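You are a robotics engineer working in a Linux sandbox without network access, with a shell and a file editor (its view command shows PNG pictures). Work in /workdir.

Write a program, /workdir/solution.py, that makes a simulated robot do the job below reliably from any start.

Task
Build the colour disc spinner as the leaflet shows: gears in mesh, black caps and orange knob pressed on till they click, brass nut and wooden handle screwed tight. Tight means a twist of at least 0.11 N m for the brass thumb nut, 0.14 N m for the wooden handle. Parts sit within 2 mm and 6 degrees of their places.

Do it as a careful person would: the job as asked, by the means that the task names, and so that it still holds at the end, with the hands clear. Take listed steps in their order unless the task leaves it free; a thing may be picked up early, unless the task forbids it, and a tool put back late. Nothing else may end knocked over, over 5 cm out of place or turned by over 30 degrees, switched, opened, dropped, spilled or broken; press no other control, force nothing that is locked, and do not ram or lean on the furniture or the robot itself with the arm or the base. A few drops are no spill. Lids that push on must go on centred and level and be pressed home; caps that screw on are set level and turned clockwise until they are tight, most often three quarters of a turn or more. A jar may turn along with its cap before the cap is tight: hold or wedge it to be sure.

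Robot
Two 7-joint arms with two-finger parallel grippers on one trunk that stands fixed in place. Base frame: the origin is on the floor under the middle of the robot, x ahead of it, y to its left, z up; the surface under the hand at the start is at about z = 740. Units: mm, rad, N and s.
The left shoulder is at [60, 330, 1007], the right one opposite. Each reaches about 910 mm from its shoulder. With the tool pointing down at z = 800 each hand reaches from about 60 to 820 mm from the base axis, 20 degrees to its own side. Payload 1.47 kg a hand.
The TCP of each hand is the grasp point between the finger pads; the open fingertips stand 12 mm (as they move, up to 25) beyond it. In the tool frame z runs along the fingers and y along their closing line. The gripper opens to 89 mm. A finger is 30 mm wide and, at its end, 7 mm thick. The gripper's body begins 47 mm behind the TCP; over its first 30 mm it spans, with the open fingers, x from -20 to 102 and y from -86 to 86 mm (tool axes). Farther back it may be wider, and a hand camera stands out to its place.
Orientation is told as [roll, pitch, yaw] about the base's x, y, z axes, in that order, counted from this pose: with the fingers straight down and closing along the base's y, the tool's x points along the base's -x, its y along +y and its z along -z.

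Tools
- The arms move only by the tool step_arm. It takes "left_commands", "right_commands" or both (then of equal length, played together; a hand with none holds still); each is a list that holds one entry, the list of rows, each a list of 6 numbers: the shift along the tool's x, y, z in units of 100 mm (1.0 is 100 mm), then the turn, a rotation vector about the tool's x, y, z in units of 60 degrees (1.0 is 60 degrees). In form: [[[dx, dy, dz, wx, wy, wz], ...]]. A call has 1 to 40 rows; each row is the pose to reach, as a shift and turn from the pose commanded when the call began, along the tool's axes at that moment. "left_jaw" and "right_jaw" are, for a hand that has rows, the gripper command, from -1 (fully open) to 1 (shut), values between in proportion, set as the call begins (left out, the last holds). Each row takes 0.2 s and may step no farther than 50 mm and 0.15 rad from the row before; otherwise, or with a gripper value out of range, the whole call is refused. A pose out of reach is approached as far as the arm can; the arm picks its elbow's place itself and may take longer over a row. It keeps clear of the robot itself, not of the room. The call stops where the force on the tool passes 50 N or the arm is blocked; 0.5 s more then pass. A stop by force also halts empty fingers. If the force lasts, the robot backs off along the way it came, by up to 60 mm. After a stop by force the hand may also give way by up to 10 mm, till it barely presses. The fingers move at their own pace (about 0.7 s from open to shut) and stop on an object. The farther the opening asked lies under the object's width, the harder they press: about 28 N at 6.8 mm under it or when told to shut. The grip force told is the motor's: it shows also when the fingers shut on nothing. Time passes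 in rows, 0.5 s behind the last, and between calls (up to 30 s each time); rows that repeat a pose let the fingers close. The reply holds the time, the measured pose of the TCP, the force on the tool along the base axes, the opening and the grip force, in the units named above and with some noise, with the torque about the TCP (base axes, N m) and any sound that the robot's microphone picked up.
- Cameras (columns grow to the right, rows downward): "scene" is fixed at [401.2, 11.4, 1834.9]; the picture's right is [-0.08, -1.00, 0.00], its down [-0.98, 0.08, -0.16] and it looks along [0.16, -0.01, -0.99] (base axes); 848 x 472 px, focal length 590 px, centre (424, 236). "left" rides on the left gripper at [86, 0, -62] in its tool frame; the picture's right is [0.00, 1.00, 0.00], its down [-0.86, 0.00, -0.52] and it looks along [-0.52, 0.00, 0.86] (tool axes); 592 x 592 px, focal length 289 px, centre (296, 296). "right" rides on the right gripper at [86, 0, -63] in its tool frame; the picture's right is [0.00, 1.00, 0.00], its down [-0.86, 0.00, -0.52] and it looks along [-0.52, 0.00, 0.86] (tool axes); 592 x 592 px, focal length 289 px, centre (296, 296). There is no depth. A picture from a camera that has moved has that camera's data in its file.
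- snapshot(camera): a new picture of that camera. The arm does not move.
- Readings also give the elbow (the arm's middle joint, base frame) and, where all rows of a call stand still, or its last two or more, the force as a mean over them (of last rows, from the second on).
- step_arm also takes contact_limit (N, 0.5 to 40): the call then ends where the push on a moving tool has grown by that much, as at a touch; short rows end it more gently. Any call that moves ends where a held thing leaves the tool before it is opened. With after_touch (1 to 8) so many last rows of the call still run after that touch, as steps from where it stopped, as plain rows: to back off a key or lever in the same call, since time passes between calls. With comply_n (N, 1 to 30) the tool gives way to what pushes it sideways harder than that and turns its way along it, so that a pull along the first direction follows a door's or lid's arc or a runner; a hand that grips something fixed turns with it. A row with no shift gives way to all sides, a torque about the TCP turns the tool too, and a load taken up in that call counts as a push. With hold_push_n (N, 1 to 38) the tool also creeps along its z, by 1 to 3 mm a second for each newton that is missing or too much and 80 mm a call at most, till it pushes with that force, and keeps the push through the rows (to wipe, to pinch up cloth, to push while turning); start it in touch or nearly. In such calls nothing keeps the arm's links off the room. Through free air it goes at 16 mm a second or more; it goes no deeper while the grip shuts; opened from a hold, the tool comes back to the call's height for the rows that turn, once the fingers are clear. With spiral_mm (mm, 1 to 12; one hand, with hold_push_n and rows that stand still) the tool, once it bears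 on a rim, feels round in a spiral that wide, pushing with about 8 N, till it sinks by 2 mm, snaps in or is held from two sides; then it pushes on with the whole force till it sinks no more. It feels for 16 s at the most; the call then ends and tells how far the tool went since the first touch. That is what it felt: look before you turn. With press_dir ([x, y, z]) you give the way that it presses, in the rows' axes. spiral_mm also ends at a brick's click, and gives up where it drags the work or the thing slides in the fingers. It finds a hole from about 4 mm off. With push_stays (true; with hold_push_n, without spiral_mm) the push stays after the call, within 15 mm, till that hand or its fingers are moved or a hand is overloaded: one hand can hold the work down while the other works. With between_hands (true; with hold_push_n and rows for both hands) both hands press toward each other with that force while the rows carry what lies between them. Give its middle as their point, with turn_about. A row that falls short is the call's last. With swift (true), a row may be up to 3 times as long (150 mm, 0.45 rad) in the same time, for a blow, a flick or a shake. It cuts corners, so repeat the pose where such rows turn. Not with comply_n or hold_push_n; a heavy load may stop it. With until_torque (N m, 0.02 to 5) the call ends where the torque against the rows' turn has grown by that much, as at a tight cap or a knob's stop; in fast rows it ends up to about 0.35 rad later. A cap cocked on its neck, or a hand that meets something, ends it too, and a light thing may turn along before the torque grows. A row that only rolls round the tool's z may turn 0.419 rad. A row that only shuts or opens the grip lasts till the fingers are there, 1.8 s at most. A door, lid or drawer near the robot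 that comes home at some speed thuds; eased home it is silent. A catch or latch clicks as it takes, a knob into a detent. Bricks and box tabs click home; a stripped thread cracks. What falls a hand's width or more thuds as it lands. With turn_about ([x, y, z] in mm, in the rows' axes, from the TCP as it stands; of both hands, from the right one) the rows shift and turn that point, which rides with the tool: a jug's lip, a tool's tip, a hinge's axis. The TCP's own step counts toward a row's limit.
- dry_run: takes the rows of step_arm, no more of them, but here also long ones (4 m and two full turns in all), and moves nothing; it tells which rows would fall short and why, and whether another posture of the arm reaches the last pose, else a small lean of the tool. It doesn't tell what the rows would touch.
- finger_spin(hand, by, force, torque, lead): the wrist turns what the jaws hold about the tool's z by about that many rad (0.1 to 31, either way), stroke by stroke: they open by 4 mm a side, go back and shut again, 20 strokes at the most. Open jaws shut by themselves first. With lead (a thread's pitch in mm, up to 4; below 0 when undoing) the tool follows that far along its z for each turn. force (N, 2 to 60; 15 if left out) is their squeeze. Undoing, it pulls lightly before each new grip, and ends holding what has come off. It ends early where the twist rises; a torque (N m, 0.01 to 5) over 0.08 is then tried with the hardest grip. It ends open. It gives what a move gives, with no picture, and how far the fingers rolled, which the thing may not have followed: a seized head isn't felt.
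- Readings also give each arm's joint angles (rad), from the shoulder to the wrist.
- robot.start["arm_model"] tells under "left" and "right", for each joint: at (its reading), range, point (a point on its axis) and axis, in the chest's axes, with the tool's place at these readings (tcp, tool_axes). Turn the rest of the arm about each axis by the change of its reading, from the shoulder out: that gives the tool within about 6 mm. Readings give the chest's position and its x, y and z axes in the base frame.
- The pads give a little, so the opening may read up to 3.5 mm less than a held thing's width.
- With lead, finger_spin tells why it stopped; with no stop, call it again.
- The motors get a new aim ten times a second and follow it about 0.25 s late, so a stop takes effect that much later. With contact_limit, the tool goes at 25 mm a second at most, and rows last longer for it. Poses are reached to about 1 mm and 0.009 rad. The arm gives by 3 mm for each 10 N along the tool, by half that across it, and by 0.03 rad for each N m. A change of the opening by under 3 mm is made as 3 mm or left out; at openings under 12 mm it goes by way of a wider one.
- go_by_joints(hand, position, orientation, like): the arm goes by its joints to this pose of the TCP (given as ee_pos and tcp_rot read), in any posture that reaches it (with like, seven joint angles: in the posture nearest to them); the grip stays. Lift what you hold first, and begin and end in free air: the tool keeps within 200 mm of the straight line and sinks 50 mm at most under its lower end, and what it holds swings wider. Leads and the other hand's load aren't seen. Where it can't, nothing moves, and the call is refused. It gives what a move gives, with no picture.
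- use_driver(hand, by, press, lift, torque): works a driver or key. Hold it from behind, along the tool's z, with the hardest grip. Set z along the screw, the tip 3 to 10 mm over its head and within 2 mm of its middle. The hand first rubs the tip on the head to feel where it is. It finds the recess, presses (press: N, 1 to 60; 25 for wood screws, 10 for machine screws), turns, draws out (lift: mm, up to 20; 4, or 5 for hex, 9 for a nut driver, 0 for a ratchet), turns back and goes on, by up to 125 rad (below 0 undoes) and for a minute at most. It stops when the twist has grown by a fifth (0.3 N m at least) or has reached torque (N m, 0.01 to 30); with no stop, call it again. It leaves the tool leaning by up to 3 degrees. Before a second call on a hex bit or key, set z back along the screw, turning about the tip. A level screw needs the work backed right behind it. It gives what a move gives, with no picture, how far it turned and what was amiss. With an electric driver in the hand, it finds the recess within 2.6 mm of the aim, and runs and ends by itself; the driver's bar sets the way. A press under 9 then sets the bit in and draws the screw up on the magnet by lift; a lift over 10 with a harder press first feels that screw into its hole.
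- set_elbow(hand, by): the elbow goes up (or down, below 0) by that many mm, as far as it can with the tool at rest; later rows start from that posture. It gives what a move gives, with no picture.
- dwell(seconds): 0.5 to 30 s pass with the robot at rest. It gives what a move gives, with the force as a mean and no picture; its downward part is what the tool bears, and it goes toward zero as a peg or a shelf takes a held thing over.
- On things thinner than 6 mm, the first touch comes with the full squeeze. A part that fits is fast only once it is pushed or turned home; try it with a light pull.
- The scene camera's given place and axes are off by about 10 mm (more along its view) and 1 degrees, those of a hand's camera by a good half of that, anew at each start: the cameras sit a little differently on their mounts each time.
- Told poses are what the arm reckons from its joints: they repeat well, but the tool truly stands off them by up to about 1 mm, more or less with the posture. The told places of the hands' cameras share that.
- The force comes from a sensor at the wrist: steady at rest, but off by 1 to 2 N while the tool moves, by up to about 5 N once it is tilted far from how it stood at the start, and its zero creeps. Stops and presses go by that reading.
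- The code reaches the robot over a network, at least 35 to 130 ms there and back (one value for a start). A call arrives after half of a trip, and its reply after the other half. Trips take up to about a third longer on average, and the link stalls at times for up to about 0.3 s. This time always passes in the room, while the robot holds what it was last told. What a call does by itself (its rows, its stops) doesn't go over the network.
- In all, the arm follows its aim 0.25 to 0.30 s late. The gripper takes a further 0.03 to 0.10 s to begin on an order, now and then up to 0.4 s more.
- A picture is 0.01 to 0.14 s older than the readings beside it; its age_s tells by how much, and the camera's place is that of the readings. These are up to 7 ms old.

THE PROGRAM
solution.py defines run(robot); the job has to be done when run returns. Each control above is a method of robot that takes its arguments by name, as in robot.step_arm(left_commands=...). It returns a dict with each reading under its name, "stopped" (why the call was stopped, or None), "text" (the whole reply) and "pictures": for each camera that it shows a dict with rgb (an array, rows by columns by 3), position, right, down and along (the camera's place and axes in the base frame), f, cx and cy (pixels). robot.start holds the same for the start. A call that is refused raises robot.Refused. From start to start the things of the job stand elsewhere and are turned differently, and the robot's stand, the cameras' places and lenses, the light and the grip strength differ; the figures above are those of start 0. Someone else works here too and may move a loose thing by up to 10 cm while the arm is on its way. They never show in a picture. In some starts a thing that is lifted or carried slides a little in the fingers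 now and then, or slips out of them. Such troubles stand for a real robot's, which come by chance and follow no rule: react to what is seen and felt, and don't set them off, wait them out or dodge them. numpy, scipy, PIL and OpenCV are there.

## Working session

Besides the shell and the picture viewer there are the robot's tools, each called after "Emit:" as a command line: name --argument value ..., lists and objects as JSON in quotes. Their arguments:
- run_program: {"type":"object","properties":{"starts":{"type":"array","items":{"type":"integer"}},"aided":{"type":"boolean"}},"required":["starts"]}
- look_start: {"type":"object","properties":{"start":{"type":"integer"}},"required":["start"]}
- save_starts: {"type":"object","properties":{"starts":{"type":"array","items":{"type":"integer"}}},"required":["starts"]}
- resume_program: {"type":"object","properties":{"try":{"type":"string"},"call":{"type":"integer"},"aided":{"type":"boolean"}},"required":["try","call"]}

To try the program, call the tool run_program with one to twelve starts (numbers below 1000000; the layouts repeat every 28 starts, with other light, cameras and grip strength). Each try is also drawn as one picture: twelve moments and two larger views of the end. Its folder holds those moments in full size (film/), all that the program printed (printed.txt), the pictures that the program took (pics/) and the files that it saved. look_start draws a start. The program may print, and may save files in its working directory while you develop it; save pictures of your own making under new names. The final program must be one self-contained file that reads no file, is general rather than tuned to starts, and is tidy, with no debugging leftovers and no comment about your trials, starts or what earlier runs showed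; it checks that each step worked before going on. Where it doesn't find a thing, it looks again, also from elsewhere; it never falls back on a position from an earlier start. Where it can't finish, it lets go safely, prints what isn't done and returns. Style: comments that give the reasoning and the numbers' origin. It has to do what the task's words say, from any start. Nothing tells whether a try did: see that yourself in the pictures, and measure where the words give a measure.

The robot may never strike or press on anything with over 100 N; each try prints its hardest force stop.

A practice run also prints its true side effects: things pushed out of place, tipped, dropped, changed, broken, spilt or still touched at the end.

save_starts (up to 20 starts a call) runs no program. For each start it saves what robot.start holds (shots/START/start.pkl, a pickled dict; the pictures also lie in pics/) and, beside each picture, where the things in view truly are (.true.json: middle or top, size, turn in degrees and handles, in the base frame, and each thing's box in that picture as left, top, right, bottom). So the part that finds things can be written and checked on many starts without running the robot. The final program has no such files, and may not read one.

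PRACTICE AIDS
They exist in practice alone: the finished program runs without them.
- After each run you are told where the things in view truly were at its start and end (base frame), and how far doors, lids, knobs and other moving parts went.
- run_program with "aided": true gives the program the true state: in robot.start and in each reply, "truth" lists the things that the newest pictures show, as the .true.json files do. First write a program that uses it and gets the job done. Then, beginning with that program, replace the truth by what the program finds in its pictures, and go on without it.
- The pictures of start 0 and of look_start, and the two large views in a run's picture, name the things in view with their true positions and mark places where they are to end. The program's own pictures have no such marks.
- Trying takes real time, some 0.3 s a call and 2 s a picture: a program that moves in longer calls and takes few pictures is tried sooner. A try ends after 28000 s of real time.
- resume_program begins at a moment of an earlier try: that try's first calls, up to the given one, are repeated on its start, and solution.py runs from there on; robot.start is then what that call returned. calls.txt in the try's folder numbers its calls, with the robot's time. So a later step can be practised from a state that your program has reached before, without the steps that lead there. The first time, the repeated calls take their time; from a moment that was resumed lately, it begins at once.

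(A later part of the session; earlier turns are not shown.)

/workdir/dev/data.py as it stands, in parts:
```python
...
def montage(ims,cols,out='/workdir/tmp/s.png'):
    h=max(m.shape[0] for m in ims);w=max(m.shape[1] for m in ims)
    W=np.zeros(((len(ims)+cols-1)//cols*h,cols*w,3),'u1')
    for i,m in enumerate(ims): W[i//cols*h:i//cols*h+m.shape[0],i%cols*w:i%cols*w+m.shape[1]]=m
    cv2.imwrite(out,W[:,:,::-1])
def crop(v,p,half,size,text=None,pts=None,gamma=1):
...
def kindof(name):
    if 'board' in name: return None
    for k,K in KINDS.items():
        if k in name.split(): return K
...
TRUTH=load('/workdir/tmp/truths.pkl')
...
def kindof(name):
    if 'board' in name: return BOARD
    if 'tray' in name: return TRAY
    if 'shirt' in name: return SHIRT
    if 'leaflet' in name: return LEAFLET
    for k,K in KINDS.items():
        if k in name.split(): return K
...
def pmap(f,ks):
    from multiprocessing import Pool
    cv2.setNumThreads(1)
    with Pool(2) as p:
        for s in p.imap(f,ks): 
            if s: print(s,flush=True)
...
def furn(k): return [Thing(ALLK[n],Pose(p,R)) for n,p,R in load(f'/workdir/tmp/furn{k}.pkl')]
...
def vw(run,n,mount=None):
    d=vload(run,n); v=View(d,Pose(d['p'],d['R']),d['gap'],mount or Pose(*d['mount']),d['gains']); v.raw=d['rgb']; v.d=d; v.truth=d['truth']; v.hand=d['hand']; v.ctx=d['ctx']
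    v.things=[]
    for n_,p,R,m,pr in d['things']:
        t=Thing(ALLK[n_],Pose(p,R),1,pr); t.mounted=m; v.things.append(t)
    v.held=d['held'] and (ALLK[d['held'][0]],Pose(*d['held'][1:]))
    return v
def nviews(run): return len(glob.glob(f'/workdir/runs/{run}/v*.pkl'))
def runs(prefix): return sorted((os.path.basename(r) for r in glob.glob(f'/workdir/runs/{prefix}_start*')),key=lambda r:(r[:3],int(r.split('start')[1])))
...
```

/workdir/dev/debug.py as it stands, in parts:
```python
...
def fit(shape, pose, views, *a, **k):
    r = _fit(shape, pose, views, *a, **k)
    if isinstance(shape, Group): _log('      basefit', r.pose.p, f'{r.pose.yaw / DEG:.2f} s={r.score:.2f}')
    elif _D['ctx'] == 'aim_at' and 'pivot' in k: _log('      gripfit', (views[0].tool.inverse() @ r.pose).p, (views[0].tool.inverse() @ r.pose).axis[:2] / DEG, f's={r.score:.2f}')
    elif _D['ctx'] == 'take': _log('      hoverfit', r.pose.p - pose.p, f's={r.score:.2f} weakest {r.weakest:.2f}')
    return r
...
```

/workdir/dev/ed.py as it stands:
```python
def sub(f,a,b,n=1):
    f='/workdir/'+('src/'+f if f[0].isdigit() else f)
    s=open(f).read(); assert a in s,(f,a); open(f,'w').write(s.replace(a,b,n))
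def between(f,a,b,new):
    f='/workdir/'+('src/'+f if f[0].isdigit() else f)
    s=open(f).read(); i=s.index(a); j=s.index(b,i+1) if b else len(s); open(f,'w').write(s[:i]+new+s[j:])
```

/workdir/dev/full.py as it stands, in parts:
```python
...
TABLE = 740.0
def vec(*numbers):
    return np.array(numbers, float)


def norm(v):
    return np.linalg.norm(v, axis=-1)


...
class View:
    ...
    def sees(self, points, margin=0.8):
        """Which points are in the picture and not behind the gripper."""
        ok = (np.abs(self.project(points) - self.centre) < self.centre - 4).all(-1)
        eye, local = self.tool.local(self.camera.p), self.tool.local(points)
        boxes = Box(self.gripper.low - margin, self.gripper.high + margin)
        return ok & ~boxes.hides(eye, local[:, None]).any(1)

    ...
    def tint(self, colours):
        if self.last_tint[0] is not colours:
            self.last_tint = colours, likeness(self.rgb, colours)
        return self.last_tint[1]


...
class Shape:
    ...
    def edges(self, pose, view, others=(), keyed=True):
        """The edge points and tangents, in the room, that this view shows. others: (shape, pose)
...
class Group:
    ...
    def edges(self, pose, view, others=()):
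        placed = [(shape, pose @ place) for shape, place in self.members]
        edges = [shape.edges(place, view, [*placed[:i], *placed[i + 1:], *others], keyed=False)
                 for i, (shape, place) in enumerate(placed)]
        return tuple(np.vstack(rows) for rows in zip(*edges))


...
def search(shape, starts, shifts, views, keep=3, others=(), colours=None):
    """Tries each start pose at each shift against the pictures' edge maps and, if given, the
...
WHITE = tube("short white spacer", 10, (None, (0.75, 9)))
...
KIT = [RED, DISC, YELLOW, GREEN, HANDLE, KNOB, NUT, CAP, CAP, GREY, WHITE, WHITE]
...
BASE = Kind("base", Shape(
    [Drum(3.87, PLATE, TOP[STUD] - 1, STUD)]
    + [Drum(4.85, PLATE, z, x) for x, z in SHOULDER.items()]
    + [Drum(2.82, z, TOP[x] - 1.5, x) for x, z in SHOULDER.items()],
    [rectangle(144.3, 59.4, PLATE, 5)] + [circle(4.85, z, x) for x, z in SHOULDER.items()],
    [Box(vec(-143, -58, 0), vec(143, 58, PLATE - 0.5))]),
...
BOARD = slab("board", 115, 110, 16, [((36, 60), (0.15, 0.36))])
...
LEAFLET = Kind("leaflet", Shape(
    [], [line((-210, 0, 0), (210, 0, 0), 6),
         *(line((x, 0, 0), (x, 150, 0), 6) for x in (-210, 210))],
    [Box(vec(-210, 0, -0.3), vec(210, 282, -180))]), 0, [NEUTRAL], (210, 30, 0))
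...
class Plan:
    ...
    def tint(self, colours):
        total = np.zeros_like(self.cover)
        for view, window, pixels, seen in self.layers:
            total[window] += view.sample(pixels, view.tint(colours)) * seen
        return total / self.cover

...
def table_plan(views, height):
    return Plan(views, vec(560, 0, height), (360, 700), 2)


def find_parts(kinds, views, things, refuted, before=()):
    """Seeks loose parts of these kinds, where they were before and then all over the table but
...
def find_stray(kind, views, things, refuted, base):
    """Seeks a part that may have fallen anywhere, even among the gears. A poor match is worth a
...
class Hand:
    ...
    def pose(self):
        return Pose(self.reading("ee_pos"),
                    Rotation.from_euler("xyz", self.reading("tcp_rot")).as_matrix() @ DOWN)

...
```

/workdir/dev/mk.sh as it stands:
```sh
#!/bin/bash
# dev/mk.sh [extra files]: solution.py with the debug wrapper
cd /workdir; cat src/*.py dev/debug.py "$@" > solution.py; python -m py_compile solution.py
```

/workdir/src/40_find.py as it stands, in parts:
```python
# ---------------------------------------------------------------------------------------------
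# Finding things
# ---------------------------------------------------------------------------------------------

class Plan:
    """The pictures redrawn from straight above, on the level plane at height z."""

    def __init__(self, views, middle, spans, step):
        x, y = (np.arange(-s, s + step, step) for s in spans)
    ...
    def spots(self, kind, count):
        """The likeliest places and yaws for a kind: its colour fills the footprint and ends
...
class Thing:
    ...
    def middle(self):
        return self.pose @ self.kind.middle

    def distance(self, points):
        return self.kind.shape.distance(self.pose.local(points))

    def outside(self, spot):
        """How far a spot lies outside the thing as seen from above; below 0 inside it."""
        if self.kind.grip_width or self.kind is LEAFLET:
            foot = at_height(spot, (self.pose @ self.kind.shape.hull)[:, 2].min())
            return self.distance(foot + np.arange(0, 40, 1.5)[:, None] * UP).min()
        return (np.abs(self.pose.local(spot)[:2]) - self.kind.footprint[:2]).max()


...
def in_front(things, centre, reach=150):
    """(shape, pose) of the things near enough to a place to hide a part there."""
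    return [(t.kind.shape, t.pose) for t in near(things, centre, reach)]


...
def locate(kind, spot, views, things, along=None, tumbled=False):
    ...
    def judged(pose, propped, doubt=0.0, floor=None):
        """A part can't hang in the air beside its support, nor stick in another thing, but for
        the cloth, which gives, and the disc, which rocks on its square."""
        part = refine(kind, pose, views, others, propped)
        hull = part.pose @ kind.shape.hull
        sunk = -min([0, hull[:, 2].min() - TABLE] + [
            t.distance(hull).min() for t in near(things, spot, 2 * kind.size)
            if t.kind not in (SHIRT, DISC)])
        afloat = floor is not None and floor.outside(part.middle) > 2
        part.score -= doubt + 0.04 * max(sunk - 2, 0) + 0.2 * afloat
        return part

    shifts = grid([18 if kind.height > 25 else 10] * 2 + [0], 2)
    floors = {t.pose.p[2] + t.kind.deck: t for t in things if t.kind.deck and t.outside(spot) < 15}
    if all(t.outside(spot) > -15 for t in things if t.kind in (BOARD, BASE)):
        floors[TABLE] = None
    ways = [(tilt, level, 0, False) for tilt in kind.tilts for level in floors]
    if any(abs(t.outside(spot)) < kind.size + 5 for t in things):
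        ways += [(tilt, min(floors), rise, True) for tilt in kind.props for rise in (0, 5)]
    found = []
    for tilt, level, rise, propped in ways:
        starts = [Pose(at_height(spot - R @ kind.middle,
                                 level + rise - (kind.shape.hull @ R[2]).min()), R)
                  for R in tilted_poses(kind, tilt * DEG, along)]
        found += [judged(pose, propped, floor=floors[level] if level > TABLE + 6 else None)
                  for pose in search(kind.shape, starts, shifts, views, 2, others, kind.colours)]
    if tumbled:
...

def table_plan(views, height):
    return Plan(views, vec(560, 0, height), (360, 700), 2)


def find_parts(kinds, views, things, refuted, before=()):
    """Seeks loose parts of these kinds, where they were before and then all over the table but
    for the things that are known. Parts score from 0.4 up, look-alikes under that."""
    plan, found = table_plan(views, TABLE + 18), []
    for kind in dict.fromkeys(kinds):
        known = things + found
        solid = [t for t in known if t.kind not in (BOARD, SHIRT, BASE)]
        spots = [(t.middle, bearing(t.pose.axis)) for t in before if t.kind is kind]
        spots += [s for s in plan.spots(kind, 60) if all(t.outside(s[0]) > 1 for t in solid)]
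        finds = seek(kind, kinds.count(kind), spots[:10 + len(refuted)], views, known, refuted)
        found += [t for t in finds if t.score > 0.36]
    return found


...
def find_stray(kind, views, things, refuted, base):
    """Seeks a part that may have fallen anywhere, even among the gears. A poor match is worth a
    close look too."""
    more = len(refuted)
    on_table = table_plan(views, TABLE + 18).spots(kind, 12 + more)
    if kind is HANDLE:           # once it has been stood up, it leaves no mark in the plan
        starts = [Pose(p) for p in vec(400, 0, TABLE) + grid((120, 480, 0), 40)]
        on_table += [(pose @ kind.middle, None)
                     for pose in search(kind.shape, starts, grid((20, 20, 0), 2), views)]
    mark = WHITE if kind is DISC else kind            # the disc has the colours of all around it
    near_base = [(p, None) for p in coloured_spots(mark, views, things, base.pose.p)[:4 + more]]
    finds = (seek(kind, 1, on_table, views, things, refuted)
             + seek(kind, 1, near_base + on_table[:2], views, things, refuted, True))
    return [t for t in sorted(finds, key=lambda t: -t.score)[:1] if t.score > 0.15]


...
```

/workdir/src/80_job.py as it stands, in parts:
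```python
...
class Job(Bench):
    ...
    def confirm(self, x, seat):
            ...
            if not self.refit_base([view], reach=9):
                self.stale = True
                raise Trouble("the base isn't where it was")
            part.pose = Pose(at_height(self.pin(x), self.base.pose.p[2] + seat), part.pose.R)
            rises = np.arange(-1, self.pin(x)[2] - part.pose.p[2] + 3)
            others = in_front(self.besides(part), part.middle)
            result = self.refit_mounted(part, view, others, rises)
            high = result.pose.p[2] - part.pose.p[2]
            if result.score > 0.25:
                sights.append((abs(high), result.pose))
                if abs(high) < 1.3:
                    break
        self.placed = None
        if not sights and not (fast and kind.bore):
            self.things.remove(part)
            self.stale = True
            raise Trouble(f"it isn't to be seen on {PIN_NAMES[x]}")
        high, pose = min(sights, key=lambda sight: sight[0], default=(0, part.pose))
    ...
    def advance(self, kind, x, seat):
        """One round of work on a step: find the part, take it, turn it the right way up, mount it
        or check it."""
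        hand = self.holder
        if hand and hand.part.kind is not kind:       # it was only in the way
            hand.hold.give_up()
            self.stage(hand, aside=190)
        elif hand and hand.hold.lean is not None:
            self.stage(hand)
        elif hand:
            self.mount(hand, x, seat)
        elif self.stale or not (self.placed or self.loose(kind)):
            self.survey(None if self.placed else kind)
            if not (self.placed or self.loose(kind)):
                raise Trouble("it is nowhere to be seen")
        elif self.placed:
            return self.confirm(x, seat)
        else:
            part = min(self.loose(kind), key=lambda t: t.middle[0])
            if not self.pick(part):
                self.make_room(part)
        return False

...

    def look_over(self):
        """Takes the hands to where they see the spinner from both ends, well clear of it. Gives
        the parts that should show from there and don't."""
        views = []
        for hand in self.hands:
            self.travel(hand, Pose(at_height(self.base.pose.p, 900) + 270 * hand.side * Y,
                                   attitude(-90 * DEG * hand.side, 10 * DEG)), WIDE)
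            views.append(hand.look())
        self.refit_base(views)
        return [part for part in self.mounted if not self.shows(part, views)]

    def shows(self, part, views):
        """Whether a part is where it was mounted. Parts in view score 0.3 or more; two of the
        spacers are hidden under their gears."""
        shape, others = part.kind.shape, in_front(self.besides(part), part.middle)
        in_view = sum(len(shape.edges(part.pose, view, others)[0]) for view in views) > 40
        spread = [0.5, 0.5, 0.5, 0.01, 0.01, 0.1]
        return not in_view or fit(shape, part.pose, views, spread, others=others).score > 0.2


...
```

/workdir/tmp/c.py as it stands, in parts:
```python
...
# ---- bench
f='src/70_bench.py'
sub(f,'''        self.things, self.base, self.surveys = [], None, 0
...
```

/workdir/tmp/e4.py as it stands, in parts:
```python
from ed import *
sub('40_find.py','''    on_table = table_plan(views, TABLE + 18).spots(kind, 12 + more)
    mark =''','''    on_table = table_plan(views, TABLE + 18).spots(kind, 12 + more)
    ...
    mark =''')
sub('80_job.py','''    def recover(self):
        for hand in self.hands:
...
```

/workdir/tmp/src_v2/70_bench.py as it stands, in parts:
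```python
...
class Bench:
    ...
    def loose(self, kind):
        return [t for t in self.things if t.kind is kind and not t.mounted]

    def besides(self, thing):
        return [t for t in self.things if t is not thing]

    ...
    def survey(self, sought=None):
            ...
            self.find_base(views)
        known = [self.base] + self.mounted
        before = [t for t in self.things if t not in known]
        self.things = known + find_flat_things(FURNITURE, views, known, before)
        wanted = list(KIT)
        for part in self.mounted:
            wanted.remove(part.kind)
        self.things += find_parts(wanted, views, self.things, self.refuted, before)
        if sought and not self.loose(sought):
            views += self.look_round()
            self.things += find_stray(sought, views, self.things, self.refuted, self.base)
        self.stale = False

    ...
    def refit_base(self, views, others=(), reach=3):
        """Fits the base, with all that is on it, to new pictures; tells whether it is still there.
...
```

```bash
cd /workdir; cat > tmp/w2.py <<'E'
from data import *
r='030_start153'
V=[vw(r,n) for n in range(56,69)]
c=np.array([241,-26,750.])
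ims=[crop(v,c,120,300,str(i+56)) for i,v in enumerate(V) if v.sees(c[None],-5)[0]]
plan=table_plan(V,TABLE+18)
t=plan.tint(WHITE.colours)
m=np.dstack([t*255,t*255*plan.on_table,plan.on_table*120]).astype('u1')
m=cv2.resize(m.transpose(1,0,2)[::-1,::-1],(600,300))
montage(ims+[m[:,:300],m[:,300:]],4)
print(len(ims)); xs=plan.points[...,0][plan.on_table>0]; print(xs.min(),xs.max())
E
dev/py tmp/w2.py
```

```text
2
234.0 920.0
```

View /workdir/tmp/s.png

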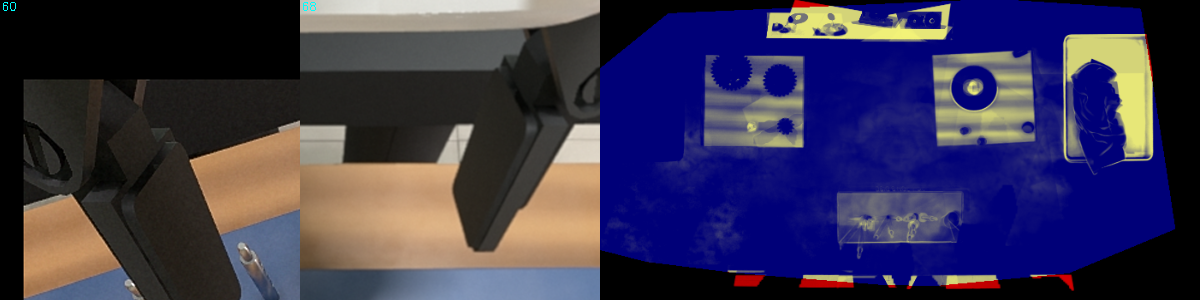

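```bash
cd /workdir; cat > tmp/w3.py <<'E'
import re,glob,collections,numpy as np
S=collections.defaultdict(list)
for f in sorted(glob.glob('runs/02[5-9]_start*/log.txt')+glob.glob('runs/030_start*/log.txt')):
    ctx=''
    for l in open(f):
        m=re.search(r'\] (confirm|aim_at) ',l)
        if m: ctx=m.group(1)
        m=re.search(r'-> refit_mounted (.*?) d=\[(.*?)\].* s=([\d.]+) \| true d=\[(.*?)\]',l)
        if m:
            td=np.array(m.group(4).split(),float)
            S[m.group(1),ctx].append((float(m.group(3)),f.split('/')[1],np.linalg.norm(td)))
for k,v in sorted(S.items()):
    good=sorted(x for x in v if x[2]<3); bad=sorted(x for x in v if x[2]>=3)
    print(k,len(good),[(a,b[:3]+b[9:]) for a,b,c in good[:4]],'BAD',[(a,b[:3]+b[9:],round(c)) for a,b,c in bad[-4:]])
E
python3 tmp/w3.py
```

```text
('brass nut', 'confirm') 39 [(0.44, '029129'), (0.48, '027119'), (0.5, '028123'), (0.53, '029130')] BAD []
('green pinion', 'aim_at') 41 [(0.28, '027112'), (0.29, '027134'), (0.34, '027134'), (0.34, '027134')] BAD []
('green pinion', 'confirm') 55 [(0.41, '030141'), (0.46, '027122'), (0.46, '030141'), (0.46, '030152')] BAD []
('rainbow disc', 'confirm') 37 [(0.7, '029129'), (0.73, '027122'), (0.74, '030156'), (0.75, '027134')] BAD []
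('red crank gear', 'aim_at') 36 [(0.58, '029129'), (0.67, '027131'), (0.68, '028124'), (0.68, '030147')] BAD []
('red crank gear', 'confirm') 36 [(0.7, '029129'), (0.73, '030141'), (0.74, '029136'), (0.74, '030152')] BAD []
('short white spacer', 'confirm') 73 [(0.49, '029132'), (0.51, '028118'), (0.52, '030153'), (0.53, '028113')] BAD []
('tall grey spacer', 'confirm') 36 [(0.37, '029132'), (0.4, '030152'), (0.44, '030141'), (0.45, '027117')] BAD []
('wooden handle', 'confirm') 36 [(0.39, '027131'), (0.44, '028125'), (0.47, '028123'), (0.49, '029135')] BAD []
('yellow double gear', 'aim_at') 68 [(0.67, '030141'), (0.7, '029136'), (0.73, '028118'), (0.74, '027122')] BAD [(0.25, '030153', 10), (0.28, '030153', 10), (0.3, '030153', 10), (0.31, '030153', 10)]
('yellow double gear', 'confirm') 36 [(0.78, '030141'), (0.78, '030152'), (0.79, '027122'), (0.79, '029132')] BAD [(0.23, '030153', 10), (0.24, '030153', 9), (0.26, '030153', 10)]
```

```bash
cd /workdir; cat > tmp/e10.py <<'E'
from ed import *
sub('40_find.py','''        """A part can't hang in the air beside its support, nor stick in another thing, but for
        the cloth, which gives, and the disc, which rocks on its square."""
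''','''        """A part can't hang in the air beside its support, nor stick in another thing, but for
        the cloth, which gives, and the disc, which rocks on its square. What fills the very place
        of a known round part is that part once more."""
''')
sub('40_find.py','''        part.score -= doubt + 0.04 * max(sunk - 2, 0) + 0.2 * afloat
''','''        part.score -= doubt + 0.04 * max(sunk - 2, 0) + 0.2 * afloat
        if any(t.kind in KIT and not t.kind.period and t.distance(part.middle) < 0 for t in things):
            part.score = 0.0
''')
sub('40_find.py','''def table_plan(views, height):
    return Plan(views, vec(560, 0, height), (360, 700), 2)
''','''def parts_plan(views):
    """The plan at the height of most parts' middles. Its rim is left out: the outline of the
    table's top takes in up to 15 mm of floor, which passes for white spacers."""
    plan = Plan(views, vec(560, 0, TABLE + 18), (360, 700), 2)
    plan.on_table = cv2.erode(plan.on_table, np.ones((19, 19), np.uint8))
    return plan
''')
sub('40_find.py','plan, found = table_plan(views, TABLE + 18), []','plan, found = parts_plan(views), []')
sub('40_find.py','table_plan(views, TABLE + 18).spots(kind, 12 + more)','parts_plan(views).spots(kind, 12 + more)')
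sub('70_bench.py','''        if sought and not self.loose(sought):
''','''        if len(self.loose(sought)) < wanted.count(sought):
''')
sub('80_job.py','''            if result.score > 0.25:
                sights''','''            if result.score > (0.45 if kind.deck else 0.25):    # wheels score 0.7, others 0.4
                sights''')
E
dev/py tmp/e10.py; grep -n table_plan src/*.py dev/debug.py; cat > tmp/w4.py <<'E'
from data import *
def one(r):
    n=nviews(r); V=[vw(r,n-2),vw(r,n-1)]
    if V[0].ctx!='look_over' and V[1].ctx!='look_over': pass
    j=Job.__new__(Job); j.things=V[1].things; j.base=[t for t in j.things if t.kind is BASE][0]
    j.refit_base(V); out=[]
    for part in j.mounted:
        shape, others = part.kind.shape, in_front(j.besides(part), part.middle)
        k=sum(len(shape.edges(part.pose, view, others)[0]) for view in V)
        out.append(f"{part.kind.name.split()[-1][:3]}:{fit(shape, part.pose, V, [0.5, 0.5, 0.5, 0.01, 0.01, 0.1], others=others).score:.2f}" if k>40 else '-')
    return r+' '+' '.join(out)
pmap(one,runs('029')+runs('030'))
E
dev/mk.sh; dev/py tmp/w4.py
```

```text
029_start128 han:0.64 - - - gea:0.53 pin:0.49 gea:0.57 cap:0.67 cap:0.49 kno:0.69 dis:0.77 nut:0.65
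029_start129 han:0.57 - - - gea:0.39 pin:0.34 gea:0.53 cap:0.60 cap:0.28 kno:0.71 dis:0.57 nut:0.55
029_start130 han:0.67 - - - gea:0.56 pin:0.52 gea:0.63 cap:0.58 cap:0.49 kno:0.78 dis:0.78 nut:0.70
029_start132 han:0.60 - - - gea:0.53 pin:0.35 gea:0.66 cap:0.63 cap:0.56 kno:0.70 dis:0.74 nut:0.64
029_start133 han:0.65 - - - gea:0.59 pin:0.53 gea:0.62 cap:0.70 cap:0.56 kno:0.82 dis:0.82 nut:0.73
029_start135 han:0.66 - - - gea:0.53 pin:0.49 gea:0.57 cap:0.65 cap:0.54 kno:0.74 dis:0.78 nut:0.62
029_start136 han:0.59 - - - gea:0.56 pin:0.40 gea:0.74 cap:0.54 cap:0.53 kno:0.77 dis:0.67 nut:0.65
029_start137 han:0.68 - - - gea:0.53 pin:0.50 gea:0.70 cap:0.53 cap:0.35 kno:0.76 dis:0.75 nut:0.62
029_start138 han:0.69 - - - gea:0.56 pin:0.50 gea:0.74 cap:0.71 cap:0.60 kno:0.78 dis:0.85 nut:0.73
030_start139 han:0.73 - - - gea:0.58 pin:0.49 gea:0.67 cap:0.64 cap:0.56 kno:0.82 dis:0.79 nut:0.70
030_start141 han:0.60 - - - gea:0.47 pin:0.27 gea:0.49 cap:0.55 cap:0.44 kno:0.68 dis:0.58 nut:0.64
030_start147 han:0.61 - - - gea:0.46 pin:0.41 gea:0.67 cap:0.60 cap:0.39 kno:0.71 dis:0.67 nut:0.59
030_start152 han:0.57 - - - gea:0.49 pin:0.31 gea:0.61 cap:0.63 cap:0.53 kno:0.68 dis:0.75 nut:0.55
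030_start153 han:0.62 - - - gea:0.25 pin:0.51 gea:0.52 cap:0.55 cap:0.37 kno:0.49 dis:0.67 nut:0.62
030_start156 han:0.64 - - - gea:0.48 pin:0.48 gea:0.59 cap:0.51 cap:0.50 kno:0.73 dis:0.64 nut:0.63
030_start160 han:0.57 - - - gea:0.50 pin:0.53 gea:0.49 cap:0.55 cap:0.48 kno:0.60 dis:0.66 nut:0.59
030_start164 han:0.62 - - - gea:0.52 pin:0.43 gea:0.65 cap:0.63 cap:0.55 kno:0.66 dis:0.76 nut:0.56
030_start166 han:0.62 - - - gea:0.50 pin:0.48 gea:0.65 cap:0.69 cap:0.56 kno:0.78 dis:0.81 nut:0.70
```

```bash
cd /workdir; cat > tmp/e11.py <<'E'
from ed import *
sub('80_job.py','''            part = min(self.loose(kind), key=lambda t: t.middle[0])
''','''            part = min(self.loose(kind), key=lambda t: (t.score < FAIR, t.middle[0]))
''')
sub('80_job.py','Parts in view score 0.3 or more; two of the\n        spacers are hidden under their gears.','Parts in view score 0.25 or more; the\n        spacers are mostly hidden under their gears.')
sub('40_find.py','''    for the things that are known. Parts score from 0.4 up, look-alikes under that."""
''','''    for the things that are known."""
''')
sub('40_find.py','if t.score > 0.36]','if t.score > FAIR]')
sub('40_find.py','''# Finding things
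# ---------------------------------------------------------------------------------------------

''','''# Finding things
# ---------------------------------------------------------------------------------------------

FAIR = 0.36                      # from over the table, parts score 0.4 or more, look-alikes less


''')
E
dev/py tmp/e11.py; dev/mk.sh; W=210 dev/lg 030_start147 | grep -n -B3 -A1 'met something' | cut -c1-210; cat tmp/sv.py
```

```text
64-[ 617.3 #286] inspect short white spacer [818.67 205.71 745.  ] tilt 0 az -174 yaw 0.0 s=0.64
65-[ 626.7 #290]   -> inspect short white spacer [820.49 205.47 747.  ] tilt 6 az -22 yaw -0.5 s=0.63 propped| true d=[-1.51 -0.53  2.  ] tilt 180 yaw -129.0 foot 740.0 cpu 0.8
66-[ 626.7 #290] take left [811.15 207.61 770.8 ] off-vertical 54 grip [-17.83   0.    24.32] slant [ 0.87  0.   -0.5 ] lean -60 cost 16.8 gap 34
67:[ 634.7 #294]   !! take the fingers met something 6 mm short of the grasp
68-[ 637.0 #295] inspect short white spacer [820.49 205.47 747.  ] tilt 6 az -22 yaw -0.5 s=0.63 propped
69-[ 644.7 #299]   -> inspect short white spacer [820.94 205.57 747.81] tilt 6 az -20 yaw -0.4 s=0.63 propped| true d=[-1.06 -0.43  2.81] tilt 180 yaw -129.0 foot 740.0 cpu 2.6
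70-[ 644.7 #299] take left [811.57 207.8  771.59] off-vertical 54 grip [-17.83   0.    24.32] slant [ 0.87  0.   -0.5 ] lean -60 cost 16.8 gap 34
71:[ 654.5 #303]   !! take the fingers met something 5 mm short of the grasp
72-[ 656.8 #304] inspect short white spacer [820.94 205.57 747.81] tilt 6 az -20 yaw -0.4 s=0.63 propped
from data import *
def one(k):
    V=survey(k); W=furn(k); t0=time.process_time()
    P=find_parts(list(KIT),V,W,[])
    bad=[f'{t.kind.name} s={t.score:.2f} err {err(k,t)[0]:.0f} tilt {err(k,t)[1]:.0f}' for t in P if err(k,t)[0]>7 or abs(err(k,t)[1])>20]
    miss=list(KIT)
    for t in P: miss.remove(t.kind)
    h=[t for t in P if t.kind is HANDLE]
    return f'{k} {time.process_time()-t0:.0f}s handle {h and round(h[0].score,2)} min {min(t.score for t in P):.2f} miss {[m.name for m in miss]} {bad}'
pmap(one,range(28))
```

```bash
cd /workdir; cat > tmp/w5.py <<'E'
from data import *
r='030_start153'
def one(a):
    ns,m=a
    V=[vw(r,n) for n in ns]; v=vw(r,m)
    things=[t for t in v.things if t.kind is not WHITE or t.mounted or t.middle[0]>500]
    base=[t for t in things if t.kind is BASE][0]
    out=[(t.kind.name,t.middle,t.mounted) for t in things if t.kind is WHITE]
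    out+=['parts']+[(t.middle,t.score) for t in find_parts([WHITE],V,things,[],[t for t in vw(r,ns[0]).things if t.middle[0]<500 and not t.mounted])]
    out+=['stray']+[(t.middle,t.score) for t in find_stray(WHITE,V,things,[],base)]
    return str(out)
pmap(one,[(range(56,69),69),(range(74,87),87)])
E
dev/py tmp/w5.py; time dev/py tmp/sv.py
```

```text
[('short white spacer', array([616.13, 346.45, 760.91]), False), 'parts', (array([834.81, 268.89, 758.07]), np.float64(0.4839679898592789)), 'stray', (array([393.18,  69.3 , 771.24]), np.float64(0.47554904510649254))]
[('short white spacer', array([399.35,  27.53, 766.57]), True), 'parts', (array([836.99, 268.26, 756.84]), np.float64(0.38318194861962346)), 'stray', (array([393.39,  69.09, 771.18]), np.float64(0.46569156036727166))]
0 22s handle 0.66 min 0.46 miss [] []
1 17s handle 0.58 min 0.55 miss [] []
2 22s handle 0.63 min 0.51 miss [] []
3 18s handle 0.61 min 0.53 miss [] []
4 24s handle 0.51 min 0.50 miss [] []
5 31s handle 0.48 min 0.45 miss [] []
6 16s handle 0.54 min 0.49 miss [] []
7 20s handle 0.46 min 0.46 miss [] []
8 18s handle 0.54 min 0.46 miss [] []
9 26s handle 0.67 min 0.50 miss [] []
10 12s handle 0.55 min 0.55 miss [] []
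11 12s handle 0.68 min 0.47 miss [] []
12 18s handle 0.67 min 0.59 miss [] []
13 11s handle 0.66 min 0.57 miss [] []
14 17s handle 0.58 min 0.55 miss [] []
15 12s handle 0.54 min 0.51 miss [] []
16 17s handle 0.57 min 0.56 miss [] []
17 13s handle 0.64 min 0.58 miss [] []
18 10s handle 0.56 min 0.56 miss [] []
19 15s handle 0.65 min 0.56 miss [] []
20 18s handle 0.6 min 0.49 miss [] []
21 21s handle 0.44 min 0.44 miss [] []
22 24s handle 0.43 min 0.43 miss [] []
23 17s handle 0.71 min 0.57 miss [] []
24 15s handle 0.66 min 0.56 miss [] []
25 18s handle 0.5 min 0.47 miss [] []
26 18s handle 0.7 min 0.54 miss [] []
27 16s handle 0.64 min 0.48 miss [] []
real	4m15.069s
user	8m19.019s
sys	0m1.913s
```

```bash
cd /workdir; cat > tmp/w2.py <<'E'
from data import *
r='030_start153'
V=[vw(r,n) for n in range(56,69)]
c=np.array([834.8,268.9,758.])
ims=[crop(v,c,60,300,str(i+56),[(c[None],(255,0,255))]) for i,v in enumerate(V) if v.sees(c[None],-5)[0]]
montage(ims,4)
print([(t.kind.name,t.pose.p) for t in vw(r,69).things if t.kind in (LEAFLET,BOARD)])
E
dev/py tmp/w2.py
```

```text
[('board', array([ 684.79, -196.93,  740.  ])), ('board', array([678.09, 341.12, 740.  ])), ('leaflet', array([835.6 , 102.28, 740.  ]))]
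```

View /workdir/tmp/s.png

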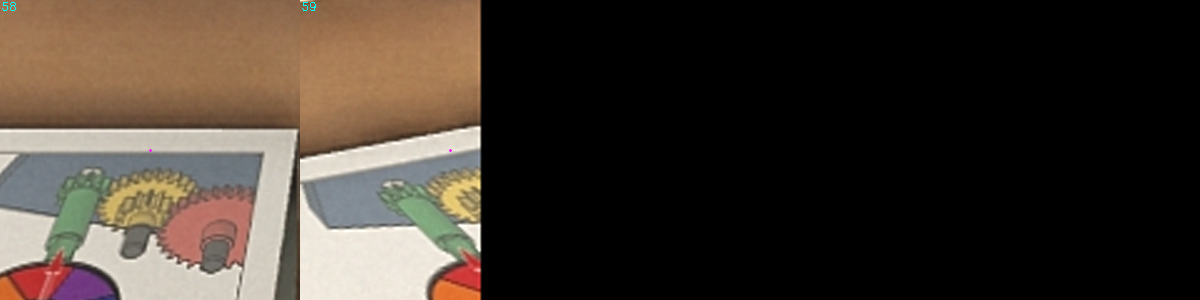

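```bash
cd /workdir; cat > tmp/e12.py <<'E'
from ed import *
sub('40_find.py','''    if any(abs(t.outside(spot)) < kind.size + 5 for t in things):
''','''    if any(abs(t.outside(spot)) < kind.size + 5 for t in things if t.kind is not LEAFLET):
''')
E
dev/py tmp/e12.py; dev/mk.sh; dev/py tmp/w5.py; awk 'length>100' src/*.py; cat > tmp/w6.py <<'E'
from data import *
for k in range(28):
    L=[t for t in furn(k) if t.kind is LEAFLET]
    if L: print(k,[(q['name'],q['tilt'],round(L[0].outside(np.array(q['centre'],float)))) for q in TRUTH[k] if kindof(q['name']) in KIT and L[0].outside(np.array(q['centre'],float))<45])
    else: print(k,'no leaflet')
E
dev/py tmp/w6.py | grep -v '\[\]'
```

```text
[('short white spacer', array([616.13, 346.45, 760.91]), False), 'parts', 'stray', (array([393.18,  69.3 , 771.24]), np.float64(0.47554904510649254))]
[('short white spacer', array([399.35,  27.53, 766.57]), True), 'parts', 'stray', (array([393.39,  69.09, 771.18]), np.float64(0.46569156036727166))]
5 [('tall grey spacer', 90, 25)]
7 [('short white spacer', 180, 15)]
11 [('black axle cap', 88, 34)]
```

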